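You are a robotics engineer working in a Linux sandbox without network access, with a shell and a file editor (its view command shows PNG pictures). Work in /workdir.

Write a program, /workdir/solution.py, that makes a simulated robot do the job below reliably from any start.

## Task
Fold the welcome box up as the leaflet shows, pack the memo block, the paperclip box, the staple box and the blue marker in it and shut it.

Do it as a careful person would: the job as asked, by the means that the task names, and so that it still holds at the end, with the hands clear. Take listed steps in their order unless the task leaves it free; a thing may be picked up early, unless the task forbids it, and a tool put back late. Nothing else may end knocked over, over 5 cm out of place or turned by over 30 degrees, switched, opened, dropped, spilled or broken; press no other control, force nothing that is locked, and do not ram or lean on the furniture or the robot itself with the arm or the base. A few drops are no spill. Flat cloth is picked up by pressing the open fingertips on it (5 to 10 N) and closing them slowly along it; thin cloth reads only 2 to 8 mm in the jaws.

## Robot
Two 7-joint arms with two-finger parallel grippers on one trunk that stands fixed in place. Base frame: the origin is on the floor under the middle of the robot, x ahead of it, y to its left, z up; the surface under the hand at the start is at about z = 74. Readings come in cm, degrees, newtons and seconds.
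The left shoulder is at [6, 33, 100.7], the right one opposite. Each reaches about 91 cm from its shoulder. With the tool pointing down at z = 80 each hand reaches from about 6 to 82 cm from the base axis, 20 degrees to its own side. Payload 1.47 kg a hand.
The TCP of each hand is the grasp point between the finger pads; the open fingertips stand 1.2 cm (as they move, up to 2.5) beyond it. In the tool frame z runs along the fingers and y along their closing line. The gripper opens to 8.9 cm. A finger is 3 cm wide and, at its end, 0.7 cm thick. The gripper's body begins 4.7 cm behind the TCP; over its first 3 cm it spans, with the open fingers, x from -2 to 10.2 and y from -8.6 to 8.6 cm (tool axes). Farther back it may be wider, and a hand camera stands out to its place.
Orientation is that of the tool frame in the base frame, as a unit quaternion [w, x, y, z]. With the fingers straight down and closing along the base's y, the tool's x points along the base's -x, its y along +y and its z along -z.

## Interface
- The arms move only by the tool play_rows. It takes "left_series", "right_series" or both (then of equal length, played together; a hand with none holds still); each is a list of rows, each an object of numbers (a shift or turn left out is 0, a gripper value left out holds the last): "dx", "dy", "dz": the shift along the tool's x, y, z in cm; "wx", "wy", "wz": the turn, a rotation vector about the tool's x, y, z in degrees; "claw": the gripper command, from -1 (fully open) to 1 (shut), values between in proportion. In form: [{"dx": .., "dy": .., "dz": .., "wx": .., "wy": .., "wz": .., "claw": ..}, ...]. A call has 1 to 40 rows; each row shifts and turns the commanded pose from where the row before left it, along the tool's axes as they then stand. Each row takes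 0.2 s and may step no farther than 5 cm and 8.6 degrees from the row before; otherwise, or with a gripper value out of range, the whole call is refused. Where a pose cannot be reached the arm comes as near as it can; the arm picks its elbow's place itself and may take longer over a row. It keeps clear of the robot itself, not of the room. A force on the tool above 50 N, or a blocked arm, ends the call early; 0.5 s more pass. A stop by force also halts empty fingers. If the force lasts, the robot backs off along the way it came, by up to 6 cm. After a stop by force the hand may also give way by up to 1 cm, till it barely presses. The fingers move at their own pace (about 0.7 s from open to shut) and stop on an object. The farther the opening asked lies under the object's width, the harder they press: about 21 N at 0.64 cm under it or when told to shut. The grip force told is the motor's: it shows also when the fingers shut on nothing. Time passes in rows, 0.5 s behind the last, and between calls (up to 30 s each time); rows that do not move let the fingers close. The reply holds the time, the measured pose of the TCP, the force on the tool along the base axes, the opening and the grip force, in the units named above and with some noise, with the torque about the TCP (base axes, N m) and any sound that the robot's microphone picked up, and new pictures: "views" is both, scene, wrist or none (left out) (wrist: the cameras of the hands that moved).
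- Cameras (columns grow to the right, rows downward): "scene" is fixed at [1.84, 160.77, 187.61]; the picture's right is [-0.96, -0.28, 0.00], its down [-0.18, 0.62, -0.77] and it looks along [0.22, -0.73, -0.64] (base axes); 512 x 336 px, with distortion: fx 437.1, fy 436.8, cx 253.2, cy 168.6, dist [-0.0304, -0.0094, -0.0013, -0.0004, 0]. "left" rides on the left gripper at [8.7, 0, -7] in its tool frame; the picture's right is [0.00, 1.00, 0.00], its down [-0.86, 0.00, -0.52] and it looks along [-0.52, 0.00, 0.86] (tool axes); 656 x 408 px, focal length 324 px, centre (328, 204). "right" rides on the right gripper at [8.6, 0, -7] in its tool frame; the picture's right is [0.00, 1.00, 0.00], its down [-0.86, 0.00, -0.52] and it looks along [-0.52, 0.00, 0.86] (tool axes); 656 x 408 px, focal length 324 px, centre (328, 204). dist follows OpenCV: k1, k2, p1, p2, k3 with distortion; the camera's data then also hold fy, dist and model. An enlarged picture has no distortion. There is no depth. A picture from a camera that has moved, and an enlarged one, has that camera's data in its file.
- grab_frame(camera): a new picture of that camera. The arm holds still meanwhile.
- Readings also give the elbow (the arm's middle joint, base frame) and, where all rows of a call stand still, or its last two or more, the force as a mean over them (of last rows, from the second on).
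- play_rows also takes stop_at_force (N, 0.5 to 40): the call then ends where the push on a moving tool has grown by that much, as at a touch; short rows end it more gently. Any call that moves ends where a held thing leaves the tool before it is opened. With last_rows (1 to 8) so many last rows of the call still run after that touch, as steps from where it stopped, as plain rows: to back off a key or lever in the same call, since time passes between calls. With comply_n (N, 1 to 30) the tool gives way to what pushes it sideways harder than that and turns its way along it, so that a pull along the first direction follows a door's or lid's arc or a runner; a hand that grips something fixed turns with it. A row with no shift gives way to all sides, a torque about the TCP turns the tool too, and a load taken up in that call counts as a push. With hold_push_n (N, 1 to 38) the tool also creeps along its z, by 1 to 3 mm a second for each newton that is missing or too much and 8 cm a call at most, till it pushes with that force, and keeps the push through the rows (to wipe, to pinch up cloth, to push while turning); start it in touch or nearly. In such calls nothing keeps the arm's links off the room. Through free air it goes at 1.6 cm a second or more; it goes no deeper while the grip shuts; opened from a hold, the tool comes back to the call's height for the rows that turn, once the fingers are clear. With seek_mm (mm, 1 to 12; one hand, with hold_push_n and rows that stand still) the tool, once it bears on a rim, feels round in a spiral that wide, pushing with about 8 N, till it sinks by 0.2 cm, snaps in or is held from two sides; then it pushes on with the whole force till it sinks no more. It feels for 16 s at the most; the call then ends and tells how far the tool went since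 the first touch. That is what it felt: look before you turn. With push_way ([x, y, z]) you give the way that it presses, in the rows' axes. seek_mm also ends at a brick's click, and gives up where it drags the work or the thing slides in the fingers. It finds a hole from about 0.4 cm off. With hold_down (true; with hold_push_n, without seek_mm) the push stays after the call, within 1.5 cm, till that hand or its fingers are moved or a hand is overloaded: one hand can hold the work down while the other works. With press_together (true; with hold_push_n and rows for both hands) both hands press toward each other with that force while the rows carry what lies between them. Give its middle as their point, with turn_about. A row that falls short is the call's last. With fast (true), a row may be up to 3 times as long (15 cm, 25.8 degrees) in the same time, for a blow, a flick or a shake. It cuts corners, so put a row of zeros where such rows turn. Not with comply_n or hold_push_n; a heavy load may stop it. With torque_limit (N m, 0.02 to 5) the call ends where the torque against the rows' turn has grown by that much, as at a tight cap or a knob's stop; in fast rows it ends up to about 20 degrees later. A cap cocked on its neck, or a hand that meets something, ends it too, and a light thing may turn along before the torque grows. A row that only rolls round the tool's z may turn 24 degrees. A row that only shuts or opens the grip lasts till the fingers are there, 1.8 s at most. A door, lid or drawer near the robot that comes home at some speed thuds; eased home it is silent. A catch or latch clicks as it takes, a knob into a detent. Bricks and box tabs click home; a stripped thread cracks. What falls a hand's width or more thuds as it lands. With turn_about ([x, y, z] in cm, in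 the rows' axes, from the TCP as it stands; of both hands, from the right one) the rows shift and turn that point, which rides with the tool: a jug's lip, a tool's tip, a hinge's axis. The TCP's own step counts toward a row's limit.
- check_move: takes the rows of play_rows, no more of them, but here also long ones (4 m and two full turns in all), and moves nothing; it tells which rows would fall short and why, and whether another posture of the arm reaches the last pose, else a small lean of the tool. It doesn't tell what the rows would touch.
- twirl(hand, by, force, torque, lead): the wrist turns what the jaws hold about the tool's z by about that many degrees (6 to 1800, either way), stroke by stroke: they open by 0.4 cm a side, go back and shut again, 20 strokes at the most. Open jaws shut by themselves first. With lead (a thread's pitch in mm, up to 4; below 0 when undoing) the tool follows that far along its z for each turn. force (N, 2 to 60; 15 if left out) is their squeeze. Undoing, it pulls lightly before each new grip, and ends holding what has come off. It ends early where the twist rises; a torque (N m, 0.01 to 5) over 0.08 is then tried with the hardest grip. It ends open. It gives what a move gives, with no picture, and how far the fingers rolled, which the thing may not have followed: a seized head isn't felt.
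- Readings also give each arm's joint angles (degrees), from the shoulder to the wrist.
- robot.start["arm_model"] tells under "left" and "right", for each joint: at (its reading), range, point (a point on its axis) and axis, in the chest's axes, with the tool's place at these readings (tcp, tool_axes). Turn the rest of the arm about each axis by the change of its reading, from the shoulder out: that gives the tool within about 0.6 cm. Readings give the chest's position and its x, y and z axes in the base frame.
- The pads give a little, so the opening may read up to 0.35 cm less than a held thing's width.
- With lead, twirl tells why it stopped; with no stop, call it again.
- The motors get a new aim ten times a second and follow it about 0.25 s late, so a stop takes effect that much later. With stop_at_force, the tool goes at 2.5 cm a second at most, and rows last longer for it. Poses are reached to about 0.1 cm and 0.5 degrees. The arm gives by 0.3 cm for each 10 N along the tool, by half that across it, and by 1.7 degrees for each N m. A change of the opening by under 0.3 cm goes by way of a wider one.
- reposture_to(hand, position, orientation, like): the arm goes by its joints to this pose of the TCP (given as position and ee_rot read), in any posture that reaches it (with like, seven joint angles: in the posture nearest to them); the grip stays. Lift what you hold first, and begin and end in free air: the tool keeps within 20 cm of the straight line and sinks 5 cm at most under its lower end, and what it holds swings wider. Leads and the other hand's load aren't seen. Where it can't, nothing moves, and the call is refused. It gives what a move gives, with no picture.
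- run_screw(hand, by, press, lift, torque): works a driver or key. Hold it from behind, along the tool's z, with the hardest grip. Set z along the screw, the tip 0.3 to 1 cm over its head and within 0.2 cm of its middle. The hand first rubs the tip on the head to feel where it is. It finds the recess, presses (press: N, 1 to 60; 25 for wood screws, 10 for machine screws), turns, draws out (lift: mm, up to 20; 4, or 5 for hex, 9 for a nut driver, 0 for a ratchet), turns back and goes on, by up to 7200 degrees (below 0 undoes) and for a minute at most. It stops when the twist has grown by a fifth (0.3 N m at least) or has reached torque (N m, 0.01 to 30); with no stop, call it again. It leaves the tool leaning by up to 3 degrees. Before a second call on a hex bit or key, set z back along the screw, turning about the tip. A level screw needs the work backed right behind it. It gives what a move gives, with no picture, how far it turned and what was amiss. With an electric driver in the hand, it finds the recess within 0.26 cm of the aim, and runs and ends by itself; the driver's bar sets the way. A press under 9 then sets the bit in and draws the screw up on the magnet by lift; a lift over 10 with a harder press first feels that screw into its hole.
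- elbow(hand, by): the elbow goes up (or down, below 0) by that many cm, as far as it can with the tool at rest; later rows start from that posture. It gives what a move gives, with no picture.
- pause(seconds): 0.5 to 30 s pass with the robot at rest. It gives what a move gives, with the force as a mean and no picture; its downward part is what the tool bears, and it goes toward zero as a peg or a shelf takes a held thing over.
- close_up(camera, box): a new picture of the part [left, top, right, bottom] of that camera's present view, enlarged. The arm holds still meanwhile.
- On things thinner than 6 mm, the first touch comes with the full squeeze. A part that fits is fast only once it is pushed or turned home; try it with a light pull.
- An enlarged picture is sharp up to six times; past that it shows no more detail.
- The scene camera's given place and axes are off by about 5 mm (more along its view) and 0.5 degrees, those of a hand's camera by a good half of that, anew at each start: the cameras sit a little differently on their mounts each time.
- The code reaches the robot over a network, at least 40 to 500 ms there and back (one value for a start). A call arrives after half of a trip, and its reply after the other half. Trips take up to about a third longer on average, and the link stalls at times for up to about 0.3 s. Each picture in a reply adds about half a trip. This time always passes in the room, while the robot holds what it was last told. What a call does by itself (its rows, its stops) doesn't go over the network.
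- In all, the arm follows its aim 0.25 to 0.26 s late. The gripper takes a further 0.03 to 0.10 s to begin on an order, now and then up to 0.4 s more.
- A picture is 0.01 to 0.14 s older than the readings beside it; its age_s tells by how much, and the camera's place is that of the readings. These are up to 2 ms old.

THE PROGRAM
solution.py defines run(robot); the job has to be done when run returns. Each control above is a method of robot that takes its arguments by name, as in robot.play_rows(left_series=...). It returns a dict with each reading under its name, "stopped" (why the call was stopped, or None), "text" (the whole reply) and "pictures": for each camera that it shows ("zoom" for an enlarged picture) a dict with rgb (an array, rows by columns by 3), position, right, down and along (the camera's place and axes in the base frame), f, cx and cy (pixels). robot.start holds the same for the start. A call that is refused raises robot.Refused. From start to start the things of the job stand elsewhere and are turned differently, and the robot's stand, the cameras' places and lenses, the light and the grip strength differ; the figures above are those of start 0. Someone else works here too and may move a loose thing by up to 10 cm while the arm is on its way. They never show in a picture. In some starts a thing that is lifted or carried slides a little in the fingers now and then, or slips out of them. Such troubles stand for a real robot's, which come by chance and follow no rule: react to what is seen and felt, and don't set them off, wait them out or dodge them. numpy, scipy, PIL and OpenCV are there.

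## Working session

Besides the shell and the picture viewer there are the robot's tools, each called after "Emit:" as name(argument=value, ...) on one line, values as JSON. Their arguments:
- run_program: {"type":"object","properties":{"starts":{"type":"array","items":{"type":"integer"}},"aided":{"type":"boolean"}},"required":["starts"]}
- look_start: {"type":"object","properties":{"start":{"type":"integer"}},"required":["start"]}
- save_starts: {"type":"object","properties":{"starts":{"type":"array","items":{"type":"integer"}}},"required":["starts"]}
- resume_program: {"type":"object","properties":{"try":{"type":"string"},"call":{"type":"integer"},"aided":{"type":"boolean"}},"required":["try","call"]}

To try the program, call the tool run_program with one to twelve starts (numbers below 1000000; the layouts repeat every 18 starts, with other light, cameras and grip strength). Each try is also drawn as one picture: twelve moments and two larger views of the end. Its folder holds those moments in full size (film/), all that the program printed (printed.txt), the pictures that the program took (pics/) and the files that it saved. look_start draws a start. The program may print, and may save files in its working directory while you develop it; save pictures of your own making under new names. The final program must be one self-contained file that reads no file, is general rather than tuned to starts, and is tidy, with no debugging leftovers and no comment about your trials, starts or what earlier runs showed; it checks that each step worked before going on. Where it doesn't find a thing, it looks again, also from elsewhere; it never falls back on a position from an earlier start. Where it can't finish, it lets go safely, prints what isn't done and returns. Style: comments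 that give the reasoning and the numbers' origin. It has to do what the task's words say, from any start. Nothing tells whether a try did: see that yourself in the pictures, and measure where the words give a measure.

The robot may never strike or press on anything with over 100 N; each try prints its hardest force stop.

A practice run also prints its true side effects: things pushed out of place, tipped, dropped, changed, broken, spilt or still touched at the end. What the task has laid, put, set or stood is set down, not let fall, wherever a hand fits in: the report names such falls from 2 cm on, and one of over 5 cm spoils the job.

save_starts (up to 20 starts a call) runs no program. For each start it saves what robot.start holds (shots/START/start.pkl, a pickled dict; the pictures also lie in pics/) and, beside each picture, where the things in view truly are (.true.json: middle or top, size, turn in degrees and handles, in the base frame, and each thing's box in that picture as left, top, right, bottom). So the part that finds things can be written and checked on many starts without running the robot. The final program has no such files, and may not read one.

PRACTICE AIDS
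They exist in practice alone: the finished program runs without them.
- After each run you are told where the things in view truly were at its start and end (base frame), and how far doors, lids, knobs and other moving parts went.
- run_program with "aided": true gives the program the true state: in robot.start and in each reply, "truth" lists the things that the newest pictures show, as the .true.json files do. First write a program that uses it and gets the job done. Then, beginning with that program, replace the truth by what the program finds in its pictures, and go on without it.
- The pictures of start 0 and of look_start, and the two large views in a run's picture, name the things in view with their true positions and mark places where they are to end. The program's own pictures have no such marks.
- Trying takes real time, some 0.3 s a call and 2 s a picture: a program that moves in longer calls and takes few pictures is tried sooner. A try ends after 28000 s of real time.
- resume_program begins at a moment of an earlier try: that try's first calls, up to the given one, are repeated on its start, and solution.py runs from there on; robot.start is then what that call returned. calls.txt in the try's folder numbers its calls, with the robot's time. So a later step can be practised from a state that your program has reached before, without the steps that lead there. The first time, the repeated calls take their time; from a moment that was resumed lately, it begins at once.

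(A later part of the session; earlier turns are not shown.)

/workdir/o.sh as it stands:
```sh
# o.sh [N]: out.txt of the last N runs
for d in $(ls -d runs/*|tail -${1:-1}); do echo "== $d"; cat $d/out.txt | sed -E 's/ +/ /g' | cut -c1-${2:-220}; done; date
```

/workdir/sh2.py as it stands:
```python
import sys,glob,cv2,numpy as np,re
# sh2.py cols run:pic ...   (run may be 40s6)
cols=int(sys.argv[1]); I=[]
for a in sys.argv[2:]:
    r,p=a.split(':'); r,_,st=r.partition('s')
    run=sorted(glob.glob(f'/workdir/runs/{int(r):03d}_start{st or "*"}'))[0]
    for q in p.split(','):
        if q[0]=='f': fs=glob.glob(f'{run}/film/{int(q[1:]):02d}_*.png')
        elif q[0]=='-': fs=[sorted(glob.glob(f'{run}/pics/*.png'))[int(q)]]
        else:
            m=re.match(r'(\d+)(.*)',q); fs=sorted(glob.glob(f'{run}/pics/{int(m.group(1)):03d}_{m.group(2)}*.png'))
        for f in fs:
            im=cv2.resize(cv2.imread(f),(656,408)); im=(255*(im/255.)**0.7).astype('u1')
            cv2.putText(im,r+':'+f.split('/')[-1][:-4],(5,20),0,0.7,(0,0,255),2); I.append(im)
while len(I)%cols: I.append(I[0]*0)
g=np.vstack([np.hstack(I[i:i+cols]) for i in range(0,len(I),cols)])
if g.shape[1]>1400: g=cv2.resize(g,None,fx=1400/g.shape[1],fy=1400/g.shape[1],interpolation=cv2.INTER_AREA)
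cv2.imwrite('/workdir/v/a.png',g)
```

View /workdir/start0/pics/000_scene.png

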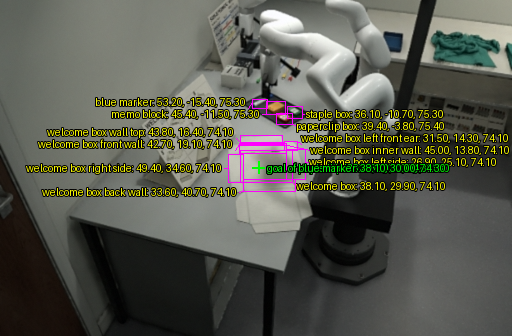

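Emit:
run_program(starts=[0,3,8,13,15,17], aided=true)

```text
start 0: the program ran to its end; ended at 167 s after 67 calls; force stops 0; side effects: pack left side is still touched; picture: runs/049_start0/film.png
truly, at the start (base frame, cm): welcome box middle [38.1, 29.9, 74.1], turned 23.0 degrees; memo block middle [45.4, -11.5, 75.3], turned -31.0 degrees; welcome box inside top [38.1, 30.0, 74.3], turned 23.0 degrees; paperclip box middle [39.4, -3.8, 75.4], turned -115.0 degrees; staple box middle [36.1, -10.7, 75.3], turned -122.0 degrees; blue marker middle [53.2, -15.4, 75.3], turned 153.0 degrees; green plug middle [61.1, -34.6, 74.6], turned 0.0 degrees; black plug middle [57.2, -36.8, 74.6], turned 0.0 degrees; blue marker cap middle [51.0, -19.6, 75.3], turned 153.0 degrees; welcome box front wall middle [42.7, 19.1, 74.1], turned to -0.0 degrees (shut 90.0, open 0.0); welcome box wall top middle [43.8, 16.4, 74.1], turned to -0.0 degrees (shut 90.0, open 0.0); welcome box left side middle [26.9, 25.1, 74.1], turned to 0.0 degrees (shut 90.0, open 0.0); welcome box left front ear middle [31.5, 14.3, 74.1], turned to -0.0 degrees (shut 90.0, open 0.0); welcome box inner wall middle [45.0, 13.8, 74.1], turned to -0.0 degrees (shut 90.0, open 0.0); welcome box right side middle [49.4, 34.6, 74.1], turned to 0.0 degrees (shut 90.0, open 0.0); welcome box back wall middle [33.6, 40.7, 74.1], turned to -0.0 degrees (shut 90.0, open 0.0)
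truly, at the end (base frame, cm): welcome box middle [30.7, 38.2, 74.2], turned 15.0 degrees; memo block middle [45.4, -11.5, 75.3], turned -31.0 degrees; welcome box inside top [30.6, 38.3, 74.3], turned 15.0 degrees; paperclip box middle [39.4, -3.8, 75.4], turned -115.0 degrees; blue marker middle [53.2, -15.4, 75.3], turned 153.0 degrees; welcome box left side middle [21.4, 35.7, 76.7], turned to 89.8 degrees (shut 90.0, open 0.0); welcome box left front ear middle [23.8, 24.2, 76.7], turned to -13.1 degrees (shut 90.0, open 0.0); welcome box left back ear middle [17.7, 46.7, 76.7], turned to -13.1 degrees (shut 90.0, open 0.0); welcome box front wall middle [33.7, 26.8, 74.2], turned to 0.1 degrees (shut 90.0, open 0.0); welcome box wall top middle [34.5, 24.1, 74.2], turned to -0.0 degrees (shut 90.0, open 0.0); welcome box back wall middle [27.6, 49.5, 74.1], turned to 0.0 degrees (shut 90.0, open 0.0); welcome box inner wall middle [35.2, 21.3, 74.2], turned to -0.0 degrees (shut 90.0, open 0.0); welcome box right side middle [40.1, 40.7, 76.7], turned to 87.9 degrees (shut 90.0, open 0.0); welcome box right front ear middle [43.9, 29.7, 76.7], turned to -15.5 degrees (shut 90.0, open 0.0); welcome box right back ear middle [37.8, 52.1, 76.7], turned to -15.5 degrees (shut 90.0, open 0.0); welcome box left lid wing middle [13.8, 57.7, 74.2], turned to 0.2 degrees (shut 90.0, open 0.0)
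truly, parts that move: welcome box front wall turns from 90 (shut) to 0 (open) degrees: -0 at the start, -0 to 0.2 on the way, 0.1 at the end; welcome box wall top turns from 90 (shut) to 0 (open) degrees: -0 at the start, -0 to -0 on the way, -0 at the end; welcome box left side turns from 90 (shut) to 0 (open) degrees: 0 at the start, 0 to 146.3 on the way, 89.8 at the end; welcome box left front ear turns from 90 (shut) to 0 (open) degrees: -0 at the start, -27.9 to -0 on the way, -13.1 at the end; welcome box inner wall turns from 90 (shut) to 0 (open) degrees: -0 at the start, -0 to -0 on the way, -0 at the end; welcome box right side turns from 90 (shut) to 0 (open) degrees: 0 at the start, 0 to 147.8 on the way, 87.9 at the end; welcome box back wall turns from 90 (shut) to 0 (open) degrees: -0 at the start, -0 to 0.2 on the way, 0 at the end; welcome box right front ear turns from 90 (shut) to 0 (open) degrees: -0 at the start, -32.5 to 0.1 on the way, -15.5 at the end
FAILED the right arm was stopped 67

start 3: the program ran to its end; ended at 120 s after 51 calls; force stops 1, the hardest at 50 N; side effects: pack is still touched; pack left dust is still touched; picture: runs/049_start3/film.png
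truly, at the start (base frame, cm): welcome box middle [40.0, 8.8, 74.1], turned 13.0 degrees; memo block middle [46.4, -31.4, 75.3], turned -114.0 degrees; welcome box inside top [40.0, 8.9, 74.3], turned 13.0 degrees; paperclip box middle [53.3, -24.5, 75.4], turned 162.0 degrees; staple box middle [46.1, -22.1, 75.3], turned 155.0 degrees; blue marker middle [43.5, -39.7, 75.3], turned 71.0 degrees; welcome box front wall middle [42.7, -2.7, 74.1], turned to -0.0 degrees (shut 90.0, open 0.0); welcome box right side middle [51.9, 11.5, 74.1], turned to 0.0 degrees (shut 90.0, open 0.0); welcome box right front ear middle [54.5, 0.1, 74.1], turned to -0.0 degrees (shut 90.0, open 0.0); welcome box wall top middle [43.3, -5.5, 74.1], turned to -0.0 degrees (shut 90.0, open 0.0); welcome box leaflet middle [67.3, 15.6, 87.3], turned -89.0 degrees; welcome box inner wall middle [44.0, -8.2, 74.1], turned to -0.0 degrees (shut 90.0, open 0.0); blue marker cap middle [39.0, -38.1, 75.3], turned 71.0 degrees; welcome box back wall middle [37.3, 20.2, 74.1], turned to -0.0 degrees (shut 90.0, open 0.0); welcome box left side middle [28.1, 6.0, 74.1], turned to 0.0 degrees (shut 90.0, open 0.0); welcome box right back ear middle [49.2, 22.9, 74.1], turned to 0.0 degrees (shut 90.0, open 0.0)
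truly, at the end (base frame, cm): welcome box middle [35.7, 7.9, 74.1], turned 14.0 degrees; welcome box inside top [35.6, 8.1, 74.3], turned 14.0 degrees; welcome box right side middle [47.5, 10.8, 74.2], turned to 0.9 degrees (shut 90.0, open 0.0); welcome box front wall middle [38.5, -3.5, 74.2], turned to 0.5 degrees (shut 90.0, open 0.0); welcome box wall top middle [39.1, -6.3, 74.2], turned to -0.0 degrees (shut 90.0, open 0.0); welcome box right back ear middle [44.7, 22.2, 74.2], turned to 0.2 degrees (shut 90.0, open 0.0); welcome box left side middle [26.2, 5.6, 76.7], turned to 87.5 degrees (shut 90.0, open 0.0); welcome box left front ear middle [28.3, -5.9, 76.7], turned to -13.1 degrees (shut 90.0, open 0.0); welcome box inner wall middle [39.8, -9.0, 74.2], turned to -0.0 degrees (shut 90.0, open 0.0); welcome box right front ear middle [50.3, -0.6, 74.2], turned to 0.1 degrees (shut 90.0, open 0.0); welcome box leaflet middle [67.3, 15.6, 87.3], turned -89.0 degrees; welcome box back wall middle [32.9, 19.3, 74.2], turned to 0.0 degrees (shut 90.0, open 0.0); welcome box left back ear middle [22.8, 16.7, 76.7], turned to -13.1 degrees (shut 90.0, open 0.0); welcome box right lid wing middle [41.0, 33.2, 74.2], turned to 0.2 degrees (shut 90.0, open 0.0); welcome box lid middle [30.2, 30.2, 74.2], turned to -0.0 degrees (shut 90.0, open 0.0); welcome box left lid wing middle [19.3, 27.9, 74.2], turned to 0.0 degrees (shut 90.0, open 0.0)
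truly, parts that move: welcome box front wall turns from 90 (shut) to 0 (open) degrees: -0 at the start, -0 to 0.5 on the way, 0.5 at the end; welcome box right side turns from 90 (shut) to 0 (open) degrees: 0 at the start, 0 to 0.9 on the way, 0.9 at the end; welcome box right front ear turns from 90 (shut) to 0 (open) degrees: -0 at the start, -0 to 0.1 on the way, 0.1 at the end; welcome box wall top turns from 90 (shut) to 0 (open) degrees: -0 at the start, -0 to -0 on the way, -0 at the end; welcome box inner wall turns from 90 (shut) to 0 (open) degrees: -0 at the start, -0 to -0 on the way, -0 at the end; welcome box back wall turns from 90 (shut) to 0 (open) degrees: -0 at the start, -0 to 0.2 on the way, 0 at the end; welcome box left side turns from 90 (shut) to 0 (open) degrees: 0 at the start, 0 to 146.7 on the way, 87.5 at the end; welcome box right back ear turns from 90 (shut) to 0 (open) degrees: 0 at the start, 0 to 0.2 on the way, 0.2 at the end
FAILED the left arm was stopped 51

start 8: the program ran to its end; ended at 29 s after 18 calls; force stops 0; side effects: pack is still touched; picture: runs/049_start8/film.png
truly, at the start (base frame, cm): welcome box middle [38.3, 21.5, 74.1], turned -20.0 degrees; memo block middle [34.6, -21.5, 75.3], turned -128.0 degrees; welcome box inside top [38.3, 21.6, 74.3], turned -20.0 degrees; paperclip box middle [42.9, -16.4, 75.4], turned 148.0 degrees; staple box middle [36.4, -12.4, 75.3], turned 141.0 degrees; blue marker middle [29.8, -28.8, 75.3], turned 57.0 degrees; welcome box right side middle [49.8, 17.3, 74.1], turned to 0.0 degrees (shut 90.0, open 0.0); welcome box right front ear middle [45.8, 6.3, 74.1], turned to -0.0 degrees (shut 90.0, open 0.0); welcome box front wall middle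 [34.3, 10.4, 74.1], turned to -0.0 degrees (shut 90.0, open 0.0); welcome box wall top middle [33.3, 7.7, 74.1], turned to -0.0 degrees (shut 90.0, open 0.0); welcome box leaflet middle [69.7, 10.9, 87.3], turned -107.0 degrees; welcome box inner wall middle [32.3, 5.1, 74.1], turned to -0.0 degrees (shut 90.0, open 0.0); stationery tray middle [34.8, -21.1, 74.7], turned 144.0 degrees; blue marker cap middle [25.8, -26.2, 75.3], turned 57.0 degrees; welcome box right back ear middle [53.7, 28.3, 74.1], turned to 0.0 degrees (shut 90.0, open 0.0); welcome box back wall middle [42.2, 32.5, 74.1], turned to -0.0 degrees (shut 90.0, open 0.0)
truly, at the end (base frame, cm): welcome box middle [38.3, 21.5, 74.1], turned -20.0 degrees; memo block middle [34.6, -21.5, 75.3], turned -128.0 degrees; welcome box inside top [38.3, 21.6, 74.3], turned -20.0 degrees; paperclip box middle [42.9, -16.4, 75.4], turned 148.0 degrees; staple box middle [36.4, -12.4, 75.3], turned 141.0 degrees; blue marker middle [29.8, -28.8, 75.3], turned 57.0 degrees; welcome box back wall middle [42.2, 32.5, 74.1], turned to 0.1 degrees (shut 90.0, open 0.0); welcome box right side middle [49.8, 17.3, 74.1], turned to 0.1 degrees (shut 90.0, open 0.0); welcome box right back ear middle [53.7, 28.3, 74.1], turned to 0.1 degrees (shut 90.0, open 0.0); welcome box left side middle [26.8, 25.6, 74.2], turned to 0.1 degrees (shut 90.0, open 0.0); welcome box left back ear middle [30.7, 36.6, 74.2], turned to 0.1 degrees (shut 90.0, open 0.0); welcome box front wall middle [34.3, 10.4, 74.2], turned to -0.0 degrees (shut 90.0, open 0.0); welcome box lid middle [46.0, 43.0, 74.2], turned to -0.1 degrees (shut 90.0, open 0.0); welcome box wall top middle [33.3, 7.7, 74.2], turned to -0.0 degrees (shut 90.0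, open 0.0); welcome box right front ear middle [45.8, 6.3, 74.2], turned to -0.0 degrees (shut 90.0, open 0.0); welcome box right lid wing middle [56.7, 39.6, 74.1], turned to 0.0 degrees (shut 90.0, open 0.0)
truly, parts that move: welcome box right side turns from 90 (shut) to 0 (open) degrees: 0 at the start, 0 to 0.1 on the way, 0.1 at the end; welcome box right front ear turns from 90 (shut) to 0 (open) degrees: -0 at the start, -0 to -0 on the way, -0 at the end; welcome box front wall turns from 90 (shut) to 0 (open) degrees: -0 at the start, -0 to -0 on the way, -0 at the end; welcome box wall top turns from 90 (shut) to 0 (open) degrees: -0 at the start, -0 to -0 on the way, -0 at the end; welcome box inner wall turns from 90 (shut) to 0 (open) degrees: -0 at the start, -0 to -0 on the way, -0 at the end; welcome box right back ear turns from 90 (shut) to 0 (open) degrees: 0 at the start, 0 to 0.1 on the way, 0.1 at the end; welcome box back wall turns from 90 (shut) to 0 (open) degrees: -0 at the start, -0 to 0.1 on the way, 0.1 at the end; welcome box left side turns from 90 (shut) to 0 (open) degrees: 0 at the start, 0 to 0.1 on the way, 0.1 at the end
FAILED the right arm can't reach its work 18

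start 13: the program ran to its end; ended at 883 s after 405 calls; force stops 0; side effects: none; picture: runs/049_start13/film.png
truly, at the start (base frame, cm): welcome box middle [41.1, -0.6, 74.1], turned 12.0 degrees; memo block middle [54.6, -32.8, 75.3], turned -180.0 degrees; welcome box inside top [41.0, -0.4, 74.3], turned 12.0 degrees; paperclip box middle [63.8, -36.2, 75.4], turned 96.0 degrees; staple box middle [63.0, -28.7, 75.3], turned 89.0 degrees; blue marker middle [45.9, -33.5, 75.3], turned 5.0 degrees; welcome box back wall middle [38.6, 10.9, 74.1], turned to -0.0 degrees (shut 90.0, open 0.0); welcome box left side middle [29.1, -3.2, 74.1], turned to 0.0 degrees (shut 90.0, open 0.0); blue marker cap middle [45.6, -28.7, 75.3], turned 5.0 degrees; welcome box left back ear middle [26.7, 8.3, 74.1], turned to 0.0 degrees (shut 90.0, open 0.0); welcome box right side middle [53.0, 2.0, 74.1], turned to 0.0 degrees (shut 90.0, open 0.0); welcome box right back ear middle [50.5, 13.4, 74.1], turned to 0.0 degrees (shut 90.0, open 0.0); stationery tray middle [55.1, -32.7, 74.7], turned 92.0 degrees; welcome box front wall middle [43.6, -12.0, 74.1], turned to -0.0 degrees (shut 90.0, open 0.0); blue plug middle [53.3, -52.8, 74.6], turned 0.0 degrees; welcome box lid middle [36.2, 21.8, 74.1], turned to 0.0 degrees (shut 90.0, open 0.0)
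truly, at the end (base frame, cm): welcome box wall top middle [36.6, -2.6, 79.3], turned to 89.6 degrees (shut 90.0, open 0.0); welcome box back wall middle [41.5, 14.8, 76.7], turned to 87.5 degrees (shut 90.0, open 0.0); welcome box lid flap middle [36.8, -1.8, 77.3], turned to 87.7 degrees (shut 90.0, open 0.0); welcome box front wall middle [36.5, -2.9, 76.7], turned to 89.4 degrees (shut 90.0, open 0.0); welcome box inner wall middle [36.7, -2.3, 76.7], turned to 89.6 degrees (shut 90.0, open 0.0); welcome box lid middle [39.2, 6.6, 79.3], turned to 91.9 degrees (shut 90.0, open 0.0); welcome box left side middle [29.7, 8.5, 76.7], turned to 89.8 degrees (shut 90.0, open 0.0); welcome box right side middle [48.3, 3.3, 76.7], turned to 90.5 degrees (shut 90.0, open 0.0); welcome box leaflet middle [69.0, 6.6, 87.3], turned -77.0 degrees
truly, parts that move: welcome box back wall turns from 90 (shut) to 0 (open) degrees: -0 at the start, -2.5 to 90.8 on the way, 87.5 at the end; welcome box left side turns from 90 (shut) to 0 (open) degrees: 0 at the start, 0 to 146.7 on the way, 89.8 at the end; welcome box left back ear turns from 90 (shut) to 0 (open) degrees: 0 at the start, -27.9 to 161.2 on the way, 89.4 at the end; welcome box right side turns from 90 (shut) to 0 (open) degrees: 0 at the start, 0 to 150.6 on the way, 90.5 at the end; welcome box right back ear turns from 90 (shut) to 0 (open) degrees: 0 at the start, -44.1 to 161.9 on the way, 89.5 at the end; welcome box front wall turns from 90 (shut) to 0 (open) degrees: -0 at the start, -0 to 90.7 on the way, 89.4 at the end; welcome box lid turns from 90 (shut) to 0 (open) degrees: 0 at the start, -1.8 to 91.9 on the way, 91.9 at the end; welcome box wall top turns from 90 (shut) to 0 (open) degrees: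 -0 at the start, -0.1 to 97.2 on the way, 89.6 at the end

start 15: the program ran to its end; ended at 196 s after 88 calls; force stops 0; side effects: pack is still touched; picture: runs/049_start15/film.png
truly, at the start (base frame, cm): welcome box middle [56.7, 21.8, 74.1], turned 1.0 degrees; memo block middle [61.3, -23.2, 75.3], turned -45.0 degrees; welcome box inside top [56.7, 22.0, 74.3], turned 1.0 degrees; paperclip box middle [57.4, -14.2, 75.4], turned -129.0 degrees; staple box middle [52.5, -20.1, 75.3], turned -136.0 degrees; blue marker middle [68.0, -28.9, 75.3], turned 139.0 degrees; welcome box left front ear middle [44.8, 9.7, 74.1], turned to -0.0 degrees (shut 90.0, open 0.0); welcome box front wall middle [57.0, 10.1, 74.1], turned to -0.0 degrees (shut 90.0, open 0.0); welcome box wall top middle [57.1, 7.2, 74.1], turned to -0.0 degrees (shut 90.0, open 0.0); welcome box inner wall middle [57.2, 4.3, 74.1], turned to -0.0 degrees (shut 90.0, open 0.0); welcome box left side middle [44.5, 21.5, 74.1], turned to 0.0 degrees (shut 90.0, open 0.0); stationery tray middle [61.0, -22.8, 74.7], turned -133.0 degrees; blue marker cap middle [64.8, -32.5, 75.3], turned 139.0 degrees; welcome box right front ear middle [69.2, 10.3, 74.1], turned to -0.0 degrees (shut 90.0, open 0.0); welcome box left back ear middle [44.3, 33.2, 74.1], turned to 0.0 degrees (shut 90.0, open 0.0); welcome box right side middle [69.0, 22.1, 74.1], turned to 0.0 degrees (shut 90.0, open 0.0)
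truly, at the end (base frame, cm): welcome box middle [52.6, 23.7, 74.1], turned 1.0 degrees; memo block middle [61.3, -23.2, 75.3], turned -45.0 degrees; welcome box inside top [52.6, 23.8, 74.3], turned 1.0 degrees; paperclip box middle [57.4, -14.2, 75.4], turned -129.0 degrees; blue marker middle [68.0, -28.9, 75.3], turned 139.0 degrees; welcome box front wall middle [52.9, 11.9, 74.2], turned to 0.3 degrees (shut 90.0, open 0.0); welcome box right side middle [62.1, 23.9, 76.7], turned to 92.7 degrees (shut 90.0, open 0.0); welcome box right back ear middle [61.7, 35.5, 76.7], turned to 3.4 degrees (shut 90.0, open 0.0); welcome box left side middle [42.9, 23.5, 76.7], turned to 87.6 degrees (shut 90.0, open 0.0); welcome box wall top middle [52.9, 9.1, 74.2], turned to -0.0 degrees (shut 90.0, open 0.0); welcome box back wall middle [52.4, 35.4, 74.1], turned to 0.1 degrees (shut 90.0, open 0.0); welcome box left front ear middle [42.4, 11.8, 76.7], turned to -13.1 degrees (shut 90.0, open 0.0); welcome box right front ear middle [63.9, 12.6, 76.8], turned to -32.4 degrees (shut 90.0, open 0.0); welcome box inner wall middle [53.0, 6.2, 74.2], turned to -0.0 degrees (shut 90.0, open 0.0); welcome box left back ear middle [42.0, 35.1, 76.7], turned to -13.2 degrees (shut 90.0, open 0.0); welcome box right lid wing middle [63.3, 47.2, 74.2], turned to 0.1 degrees (shut 90.0, open 0.0)
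truly, parts that move: welcome box left front ear turns from 90 (shut) to 0 (open) degrees: -0 at the start, -27.9 to -0 on the way, -13.1 at the end; welcome box front wall turns from 90 (shut) to 0 (open) degrees: -0 at the start, -0 to 0.3 on the way, 0.3 at the end; welcome box wall top turns from 90 (shut) to 0 (open) degrees: -0 at the start, -0 to -0 on the way, -0 at the end; welcome box inner wall turns from 90 (shut) to 0 (open) degrees: -0 at the start, -0 to -0 on the way, -0 at the end; welcome box left side turns from 90 (shut) to 0 (open) degrees: 0 at the start, 0 to 146.8 on the way, 87.6 at the end; welcome box right front ear turns from 90 (shut) to 0 (open) degrees: -0 at the start, -60.8 to 0.2 on the way, -32.4 at the end; welcome box left back ear turns from 90 (shut) to 0 (open) degrees: 0 at the start, -27.9 to 0.1 on the way, -13.2 at the end; welcome box right side turns from 90 (shut) to 0 (open) degrees: 0 at the start, 0 to 155.4 on the way, 92.7 at the end
FAILED far back ear 88

start 17: the program ran to its end; ended at 388 s after 181 calls; force stops 0; side effects: pack front is still touched; pack roll is still touched; pack inner is still touched; picture: runs/049_start17/film.png
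truly, at the start (base frame, cm): welcome box middle [48.1, 29.4, 74.1], turned -7.0 degrees; memo block middle [47.8, -12.1, 75.3], turned -172.0 degrees; welcome box inside top [48.1, 29.6, 74.3], turned -7.0 degrees; paperclip box middle [57.4, -14.3, 75.4], turned 104.0 degrees; staple box middle [55.5, -6.9, 75.3], turned 97.0 degrees; blue marker middle [39.3, -14.0, 75.3], turned 13.0 degrees; welcome box front wall middle [46.7, 17.8, 74.1], turned to -0.0 degrees (shut 90.0, open 0.0); welcome box wall top middle [46.3, 14.9, 74.1], turned to -0.0 degrees (shut 90.0, open 0.0); welcome box left front ear middle [34.5, 19.3, 74.1], turned to -0.0 degrees (shut 90.0, open 0.0); blue marker cap middle [38.3, -9.3, 75.3], turned 13.0 degrees; welcome box inner wall middle [45.9, 12.1, 74.1], turned to -0.0 degrees (shut 90.0, open 0.0); stationery tray middle [48.3, -12.0, 74.7], turned 100.0 degrees; welcome box left side middle [36.0, 31.0, 74.1], turned to 0.0 degrees (shut 90.0, open 0.0); welcome box right front ear middle [58.8, 16.2, 74.1], turned to -0.0 degrees (shut 90.0, open 0.0); welcome box right side middle [60.2, 27.9, 74.1], turned to 0.0 degrees (shut 90.0, open 0.0); welcome box back wall middle [49.6, 41.1, 74.1], turned to -0.0 degrees (shut 90.0, open 0.0)
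truly, at the end (base frame, cm): welcome box middle [44.0, 27.8, 74.4], turned -2.0 degrees; memo block middle [47.8, -12.1, 75.3], turned -172.0 degrees; welcome box inside top [44.0, 28.0, 74.6], turned -2.0 degrees; paperclip box middle [57.4, -14.3, 75.4], turned 104.0 degrees; staple box middle [55.5, -6.9, 75.3], turned 97.0 degrees; welcome box inner wall middle [43.7, 19.3, 76.7], turned to 84.4 degrees (shut 90.0, open 0.0); welcome box front wall middle [43.7, 18.6, 76.7], turned to 89.5 degrees (shut 90.0, open 0.0); welcome box wall top middle [43.7, 18.8, 79.2], turned to 94.8 degrees (shut 90.0, open 0.0); welcome box left front ear middle [37.0, 19.1, 76.7], turned to 89.6 degrees (shut 90.0, open 0.0); welcome box right front ear middle [50.4, 18.7, 76.7], turned to 89.6 degrees (shut 90.0, open 0.0); welcome box left side middle [34.3, 28.0, 77.0], turned to 90.1 degrees (shut 90.0, open 0.0); welcome box right side middle [53.6, 27.4, 77.0], turned to 89.8 degrees (shut 90.0, open 0.0); welcome box right back ear middle [51.0, 36.3, 77.2], turned to 91.1 degrees (shut 90.0, open 0.0); welcome box back wall middle [44.3, 39.5, 74.7], turned to -2.0 degrees (shut 90.0, open 0.0); welcome box lid middle [44.7, 50.7, 74.4], turned to -1.0 degrees (shut 90.0, open 0.0); stationery tray middle [48.3, -12.0, 74.7], turned 100.0 degrees
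truly, parts that move: welcome box front wall turns from 90 (shut) to 0 (open) degrees: -0 at the start, -0 to 90.7 on the way, 89.5 at the end; welcome box wall top turns from 90 (shut) to 0 (open) degrees: -0 at the start, -0 to 98.2 on the way, 94.8 at the end; welcome box left front ear turns from 90 (shut) to 0 (open) degrees: -0 at the start, -41.4 to 162.1 on the way, 89.6 at the end; welcome box inner wall turns from 90 (shut) to 0 (open) degrees: -0 at the start, -0 to 109.1 on the way, 84.4 at the end; welcome box left side turns from 90 (shut) to 0 (open) degrees: 0 at the start, 0 to 149.9 on the way, 90.1 at the end; welcome box right front ear turns from 90 (shut) to 0 (open) degrees: -0 at the start, -27.9 to 160.3 on the way, 89.6 at the end; welcome box right side turns from 90 (shut) to 0 (open) degrees: 0 at the start, 0 to 146.7 on the way, 89.8 at the end; welcome box back wall turns from 90 (shut) to 0 (open) degrees: -0 at the start, -2.1 to 0.2 on the way, -2 at the end
FAILED the left arm can't reach its work 180
```

```bash
cd /workdir; for s in 0 3 8 15 17; do echo "== $s"; tail -12 runs/049_start$s/out.txt | sed -E 's/ +/ /g' | cut -c1-230; done
```

```text
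== 0
 place [-4.5 0. 0. 33.92 56.92 0. ]
 ! 28 stopped in row 3 (left hand): the held thing left the tool; the commanded pose is now the measured one
 meant [34.06 28.14 74. ] 23.0
37 carried NS=87 NFE=-13 NBE=-13 box[34.0, 28.4, 74.1],23.0,0 r [-9.7 -2.31 4.52] F[0. 0. 0.]
47 far side NS=87 NFE=-13 NBE=-13 box[34.0, 28.5, 74.1],23.0,0 l [17.26 3.7 10.03] F[-1. 0. 0.]
 held 146.29471258736734 [7.62 0.4 8.9 ]
 ! 57 stopped in row 3 (left hand): the held thing left the tool; the commanded pose is now the measured one
59 done NS=87 NFE=-13 FS=88 FFE=-16 FBE=-16 NBE=-13 box[33.9, 28.5, 74.1],24.0,0 l [12.99 3.04 13.25] F[ 0. -0. 1.]
 place [ 1.5 12. -10. 24.24 67.54 0. ]
 ! 61 stopped in row 3 (right hand): the held thing left the tool; the commanded pose is now the measured one
 * 67 arm can: row 13 (row 13: the arm would meet the other arm; short by 1.0 cm and 1.0 degrees) right joints allow a turn about the tool's z of: [0.0, -230.0] ches
FAILED the right arm was stopped
== 3
15 near side box[40.0, 8.8, 74.1],13.0,0 r [-17.28 -3.68 10.4 ] F[ 1. -0. 0.]
 held 145.7481027810628 [-6.85 -0.75 7.52]
26 done NS=88 NBE=-13 NFE=-13 box[40.1, 8.8, 74.1],13.0,0 r [-13.14 -3.63 13.08] F[1. 0. 0.]
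 place [-4.5 0. 0. 40.89 54.06 0. ]
 ! 27 stopped in row 3 (left hand): the held thing left the tool; the commanded pose is now the measured one
 meant [35.72 7.79 74. ] 13.0
36 carried NS=88 NFE=-13 NBE=-13 box[35.7, 7.9, 74.1],13.0,0 r [-9.63 -2.31 4.42] F[ 0. -0. -0.]
46 far side NS=88 NFE=-13 box[35.8, 8.0, 74.1],13.0,0 l [16.83 3.77 9.91] F[-0. -0. 0.]
 ! 51 stopped in row 4 (right hand): the force on the tool passed its limit at 50 N (the readings are from after the stop); the commanded pose is now the me
FAILED the left arm was stopped
== 8
 check 7 right hand would fall short: row 6 (row 6: the arm would meet the other arm; short by 0.5 cm and 6.0 degrees; another posture of the arm reaches the last pose)
 check 13 right hand would fall short: row 3, 4, 5, 6, 7, 8, 9, 12 (row 3: the arm would meet the robot's body; short by 0.0 cm and 11.0 degrees; another posture of the arm reaches
 check 7 right hand would fall short: row 6 (row 6: the arm would meet the other arm; short by 0.5 cm and 5.0 degrees; another posture of the arm reaches the last pose)
 check 13 right hand would fall short: row 8, 9, 10, 11, 12, 13 (row 8: joint 1, 7 at its end (1 is at the shoulder); short by 0.1 cm and 13.0 degrees; another posture of the arm r
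FAILED the right arm can't reach its work
== 15
48 far side NS=88 NFE=-13 NBE=-13 box[52.3, 30.4, 74.1],2.0,0 l [17.13 3.32 10.05] F[ 0. -0. 0.]
 held 144.61457689132698 [ 8.32 -0. 7.2 ]
 ! 59 stopped in row 3 (left hand): the held thing left the tool; the commanded pose is now the measured one
61 done NS=88 NFE=-13 FS=93 FBE=-32 FFE=-32 NBE=-13 box[52.2, 30.4, 74.1],2.0,0 l [13.06 3.27 13.17] F[-1. -1. -0.]
 place [ 0. -6. 0. 35.57 65.51 0. ]
 ! 63 stopped in row 3 (right hand): the held thing left the tool; the commanded pose is now the measured one
 meant [52.41 24.4 74. ] 2.0
71 carried NS=88 NFE=-13 NBE=-13 FS=92 FFE=-32 FBE=-32 box[52.5, 23.8, 74.2],2.0,0 r [-9.72 -1.49 4.56] F[-0. -0. -0.]
 away 0 57.534337470753535
81 far back ear FS=92 NS=88 FBE=-32 NFE=-13 FFE=-32 NBE=-13 box[52.5, 23.8, 74.1],2.0,0 l [13.58 14.82 11.95] F[-0. 0. 1.]
88 ear done FS=93 FBE=3 NS=88 NFE=-13 FFE=-32 NBE=-13 box[52.6, 23.7, 74.1],1.0,0 l [ 7.05 7.23 11.28] F[-0. -0. 1.]
FAILED far back ear
== 17
 * 164 .0012], [0.0, 1.0, 0.0009], [-0.0012, -0.0009, 1.0]] heard: click, click
165 pressed True WT=94 IW=85 FW=91 FFE=91 NFE=91 NBE=92 NS=90 FBE=91 FS=90 box[44.9, 33.6, 74.1],-7.0,0 r [ 0.09 -8.27 7.71] F[ -7. -12. 27.]
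168 pinched 3.62 IW=84 FW=90 WT=95 NFE=90 FFE=90 NBE=92 NS=90 FBE=91 FS=90 box[44.9, 33.6, 74.1],-7.0,0 r [-0.13 -8.43 2.88] F[ 0. 10. 17.]
 ! 169 stopped in row 3 (left hand): the held thing left the tool; the commanded pose is now the measured one
 place [ 0. -6. 5. 45.41 65.17 0. ]
172 carried IW=84 FW=90 WT=95 NFE=90 FFE=90 NS=90 FS=90 NBE=92 FBE=91 BW=-2 box[44.0, 27.9, 74.5],-2.0,2 r [-0.04 -8.51 2.91] F[0. 1. 3.]
 contorted [19.5, 18.0, -70.2, 86.2, 29.2, 105.6, 33.8]
 check 8 left hand would fall short: row 4, 5 (row 4: the arm is stretched; short by 2.2 cm and 0.0 degrees; another posture of the arm reaches the last pose)
 check 14 left hand would fall short: row 7, 8, 9, 10, 11, 12, 13, 14 (row 7: the arm would meet the robot's body; short by 0.0 cm and 16.0 degrees; another posture of the arm reac
 check 8 left hand would fall short: row 4, 5 (row 4: the arm is stretched; short by 2.2 cm and 0.0 degrees; another posture of the arm reaches the last pose)
 check 14 left hand would fall short: row 7, 8, 9, 10, 11, 12, 13, 14 (row 7: the arm would meet the robot's body; short by 0.0 cm and 16.0 degrees; another posture of the arm reac
FAILED the left arm can't reach its work
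```

```bash
cd /workdir && python3 sh2.py 2 49s0:f11 49s8:f11 49s3:f11 49s15:f11; cat runs/049_start8/out.txt | cut -c1-250 | head; grep -n "" runs/049_start3/calls.txt | tail -8 | cut -c1-200
```

```text
   check 7 right hand would fall short: row 6 (row 6: the arm would meet the other arm; short by 0.5 cm and 6.0 degrees; another posture of the arm reaches the last pose)
   check 13 right hand would fall short: row 3, 4, 5, 6, 7, 8, 9, 12 (row 3: the arm would meet the robot's body; short by 0.0 cm and 11.0 degrees; another posture of the arm reaches
   check 7 right hand would fall short: row 6 (row 6: the arm would meet the other arm; short by 0.5 cm and 5.0 degrees; another posture of the arm reaches the last pose)
   check 13 right hand would fall short: row 8, 9, 10, 11, 12, 13 (row 8: joint 1, 7 at its end (1 is at the shoulder); short by 0.1 cm and 13.0 degrees; another posture of the arm r
FAILED the right arm can't reach its work
44:44 103.4 s check_move
45:45 109.6 s play_rows
46:46 110.0 s grab_frame
47:47 111.4 s play_rows
48:48 113.3 s play_rows
49:49 115.2 s play_rows
50:50 117.5 s play_rows
51:51 119.5 s play_rows
```

View /workdir/v/a.png

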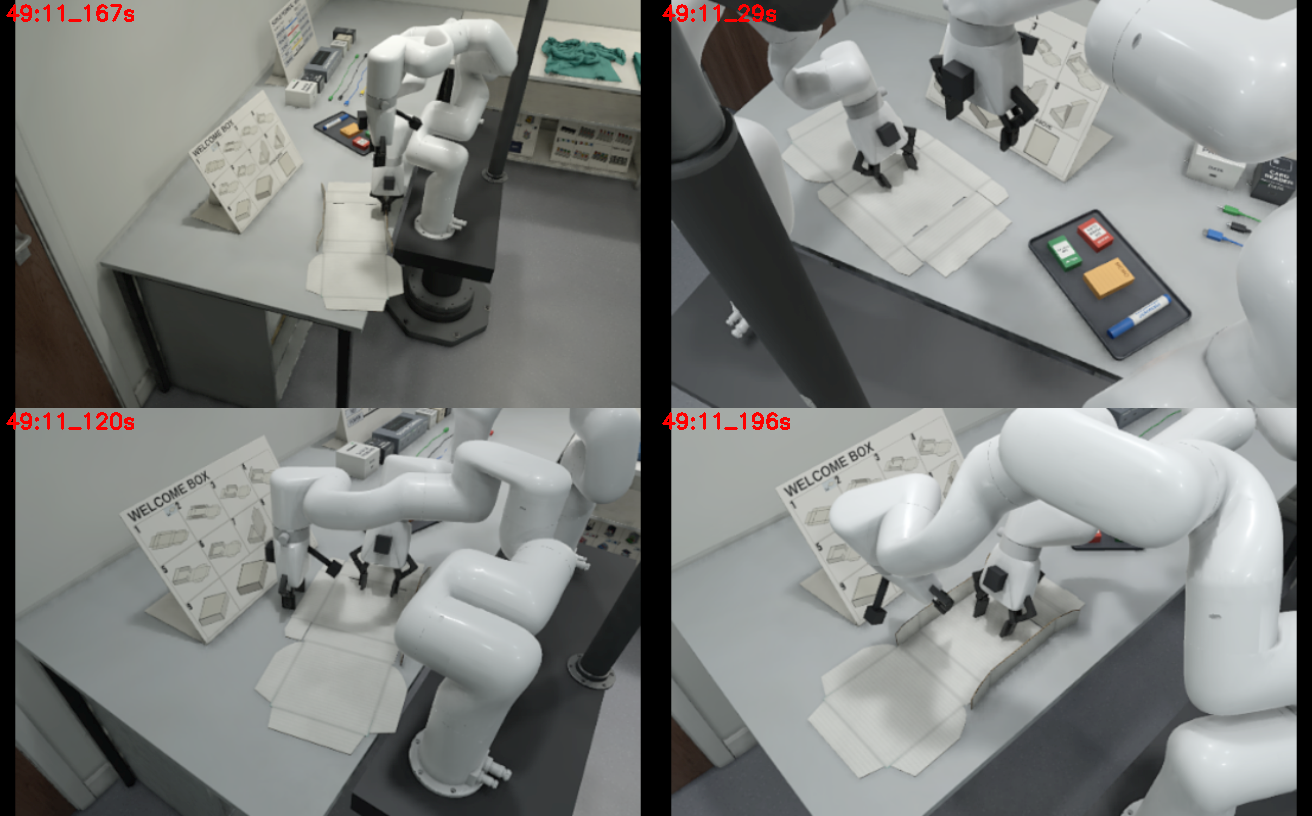

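```bash
cd /workdir && python3 - <<'E'
import pickle,numpy as np
np.set_printoptions(suppress=True,precision=2,linewidth=200)
s=pickle.load(open('shots/0/start.pkl','rb'))
for n in('left','right'):
    m=s['arm_model'][n]
    for k,v in m.items(): print(n,k,np.array(v).tolist())
E
python3 lg.py 49 1 >/dev/null; cat > lg.py <<'E'
import sys,glob,pickle,numpy as np
r,_,st=sys.argv[1].partition('s')
run=sorted(glob.glob(f'/workdir/runs/{int(r):03d}_start{st or "*"}'))[0]
log=pickle.load(open(run+'/log.pkl','rb'))
for a in sys.argv[2:]:
  lo,_,hi=a.rstrip('t').partition('-')
  for n in range(int(lo),int(hi or lo)+1):
    e=log[n-1]; r=e['r']
    kw={k:(v if 'series' not in k else len(v)) for k,v in e['kw'].items() if k not in('position','orientation','like','push_way')}
    print(e['n'],e['name'],kw,r.get('t'),'|',(r.get('stopped') or '')[:90])
    if e['name'] not in('check_move','grab_frame'):
      for s in('left','right'):
        if s+'_series' in kw or kw.get('hand')==s or a.endswith('t'): print('   ',s[0],r[s+'_position'],r[s+'_force'],r[s+'_ft_torque'],r[s+'_width'],*([r[s+'_joint angles']] if a.endswith('t') else []))
E
python3 lg.py 49s3 44-51t; python3 lg.py 49s0 67t;  python3 lg.py 49s8 12t 16t
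```

```text
left at [71.63, -42.39, -40.33, 124.92, -25.85, 89.94, -140.41]
left range [[-175.0, 175.0], [-116.0, 118.0], [-175.0, 175.0], [-3.0, 181.0], [-175.0, 175.0], [-95.0, 178.0], [-175.0, 175.0]]
left point [[6.0, 33.0, 0.0], [6.0, 33.0, 0.0], [-0.22, 51.75, 21.64], [3.93, 50.01, 24.34], [32.49, 30.79, 31.27], [32.49, 30.79, 31.27], [38.34, 25.95, 21.57]]
left axis [[0.0, 0.0, -1.0], [0.9491, 0.3151, 0.0], [0.2124, -0.6399, -0.7386], [0.5729, 0.6938, -0.4363], [-0.7707, 0.6372, 0.0013], [0.6372, 0.7707, -0.0004], [0.0004, 0.0001, 1.0]]
left slides [False, False, False, False, False, False, False]
left tcp [38.34, 25.94, 6.59]
left tool_axes [[-1.0, -0.0002, 0.0004], [-0.0002, 1.0, -0.0001], [-0.0004, -0.0001, -1.0]]
right at [27.84, 31.89, -38.39, 80.39, 19.89, 74.53, 168.4]
right range [[-175.0, 175.0], [-116.0, 118.0], [-175.0, 175.0], [-3.0, 181.0], [-175.0, 175.0], [-95.0, 178.0], [-175.0, 175.0]]
right point [[6.0, -33.0, 0.0], [6.0, -33.0, 0.0], [19.69, -25.77, 24.88], [24.3, -27.02, 22.7], [59.07, -31.46, 20.6], [59.07, -31.46, 20.6], [66.52, -32.99, 10.9]]
right axis [[0.0, 0.0, 1.0], [-0.4671, 0.8842, 0.0], [0.4671, 0.2467, 0.8491], [0.1001, 0.9394, -0.328], [0.9442, -0.1937, -0.2665], [0.2009, 0.9796, -0.0001], [0.0002, -0.0002, -1.0]]
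right slides [False, False, False, False, False, False, False]
right tcp [66.52, -32.99, -4.08]
right tool_axes [[-1.0, -0.0002, -0.0002], [-0.0002, 1.0, -0.0002], [0.0002, -0.0002, -1.0]]
44 check_move {'left_series': 7} None | 
45 play_rows {'left_series': 26} 109.6 | 
    l [51.35, 15.46, 83.91] [0.0, -0.1, 0.1] [0.0, 0.0, -0.05] 5.96 [-87.9, -68.9, 89.3, 117.0, 70.7, 81.6, 174.5]
    r [36.04, 2.37, 76.56] [-5.6, 0.8, 35.3] [-0.34, 0.61, -0.14] 6.85 [31.0, 17.7, 15.3, 136.6, 54.3, 20.8, 71.4]
46 grab_frame {'camera': 'left'} None | 
47 play_rows {'left_series': 2} 111.4 | 
    l [51.99, 15.14, 76.83] [-0.5, -0.7, 0.5] [-0.05, -0.01, 0.01] 5.96 [-90.3, -73.7, 97.7, 117.0, 78.6, 75.8, 173.3]
    r [36.05, 2.37, 76.56] [-6.1, 0.1, 34.8] [-0.3, 0.57, -0.14] 6.85 [31.0, 17.7, 15.2, 136.6, 54.3, 20.8, 71.5]
48 play_rows {'left_series': 5, 'hold_push_n': 4.0} 113.3 | 
    l [51.92, 15.14, 76.11] [-0.8, 0.9, 2.3] [-0.05, 0.05, 0.02] 5.99 [-90.4, -74.1, 98.5, 117.1, 79.3, 75.2, 173.0]
    r [36.05, 2.37, 76.56] [-5.5, 0.9, 33.8] [-0.3, 0.58, -0.13] 6.85 [31.0, 17.7, 15.2, 136.6, 54.3, 20.7, 71.4]
49 play_rows {'left_series': 5, 'hold_push_n': 4.0} 115.2 | 
    l [51.92, 15.15, 76.12] [-1.0, 0.2, 3.7] [-0.01, 0.07, 0.0] 5.97 [-90.4, -74.1, 98.5, 117.2, 79.4, 75.2, 173.0]
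    r [36.05, 2.37, 76.56] [-6.2, 0.0, 34.7] [-0.33, 0.56, -0.16] 6.85 [31.0, 17.7, 15.3, 136.6, 54.3, 20.7, 71.4]
50 play_rows {'left_series': 7, 'hold_push_n': 9.0} 117.5 | 
    l [51.0, 15.0, 76.2] [7.1, 3.1, 0.3] [0.05, -0.14, -0.24] 5.97 [-88.4, -73.6, 98.3, 119.2, 79.6, 74.7, 172.5]
    r [36.04, 2.38, 76.56] [-4.8, 0.1, 34.3] [-0.31, 0.53, -0.12] 6.89 [31.0, 17.7, 15.2, 136.6, 54.1, 20.8, 71.4]
51 play_rows {'left_series': 19, 'hold_push_n': 9.0} 119.5 | stopped in row 4 (right hand): the force on the tool passed its limit at 50 N (the reading
    l [50.87, 14.99, 76.35] [-0.5, 0.4, -1.1] [-0.03, -0.04, -0.02] 5.97 [-87.5, -86.9, 91.4, 116.6, 84.1, 86.9, 174.4]
    r [36.08, 2.23, 76.74] [-1.0, -1.6, 7.3] [-0.03, 0.08, 0.06] 6.36 [31.1, 17.3, 14.8, 136.7, 53.1, 21.5, 72.2]
67 play_rows {'right_series': 14} 167.2 | 
    l [23.26, 48.01, 108.99] [-0.9, 0.9, -0.5] [0.04, 0.0, -0.02] 5.95 [-76.4, -52.9, 19.1, 134.5, 15.2, 96.8, 140.1]
    r [21.9, 33.69, 78.83] [-0.5, -0.5, 3.5] [-0.36, -0.08, 0.0] 0.3 [58.5, 47.7, 21.3, 85.1, -12.5, 36.9, 155.5]
12 play_rows {'left_series': 3, 'hold_down': True, 'hold_push_n': 36.0} 25.2 | 
    l [40.7, 26.35, 76.47] [0.0, 0.1, 35.1] [0.15, -0.23, 0.29] 7.02 [-5.7, 8.6, 6.5, 146.2, 38.2, 38.3, 38.0]
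    r [28.85, 1.48, 109.04] [0.1, 0.5, 0.0] [0.02, -0.02, 0.03] 8.88 [43.1, -12.7, 11.7, 109.9, 2.4, 82.5, 164.4]
16 reposture_to {'hand': 'right'} 28.6 | 
    l [40.69, 26.35, 76.46] [0.2, -1.4, 35.0] [0.14, -0.29, 0.22] 7.02 [-5.7, 8.6, 6.5, 146.2, 38.2, 38.3, 38.0]
    r [28.82, 1.45, 109.04] [0.2, -0.4, 0.3] [0.01, -0.01, 0.0] 8.88 [53.8, -12.6, 2.3, 110.1, 0.5, 82.3, 70.9]
```

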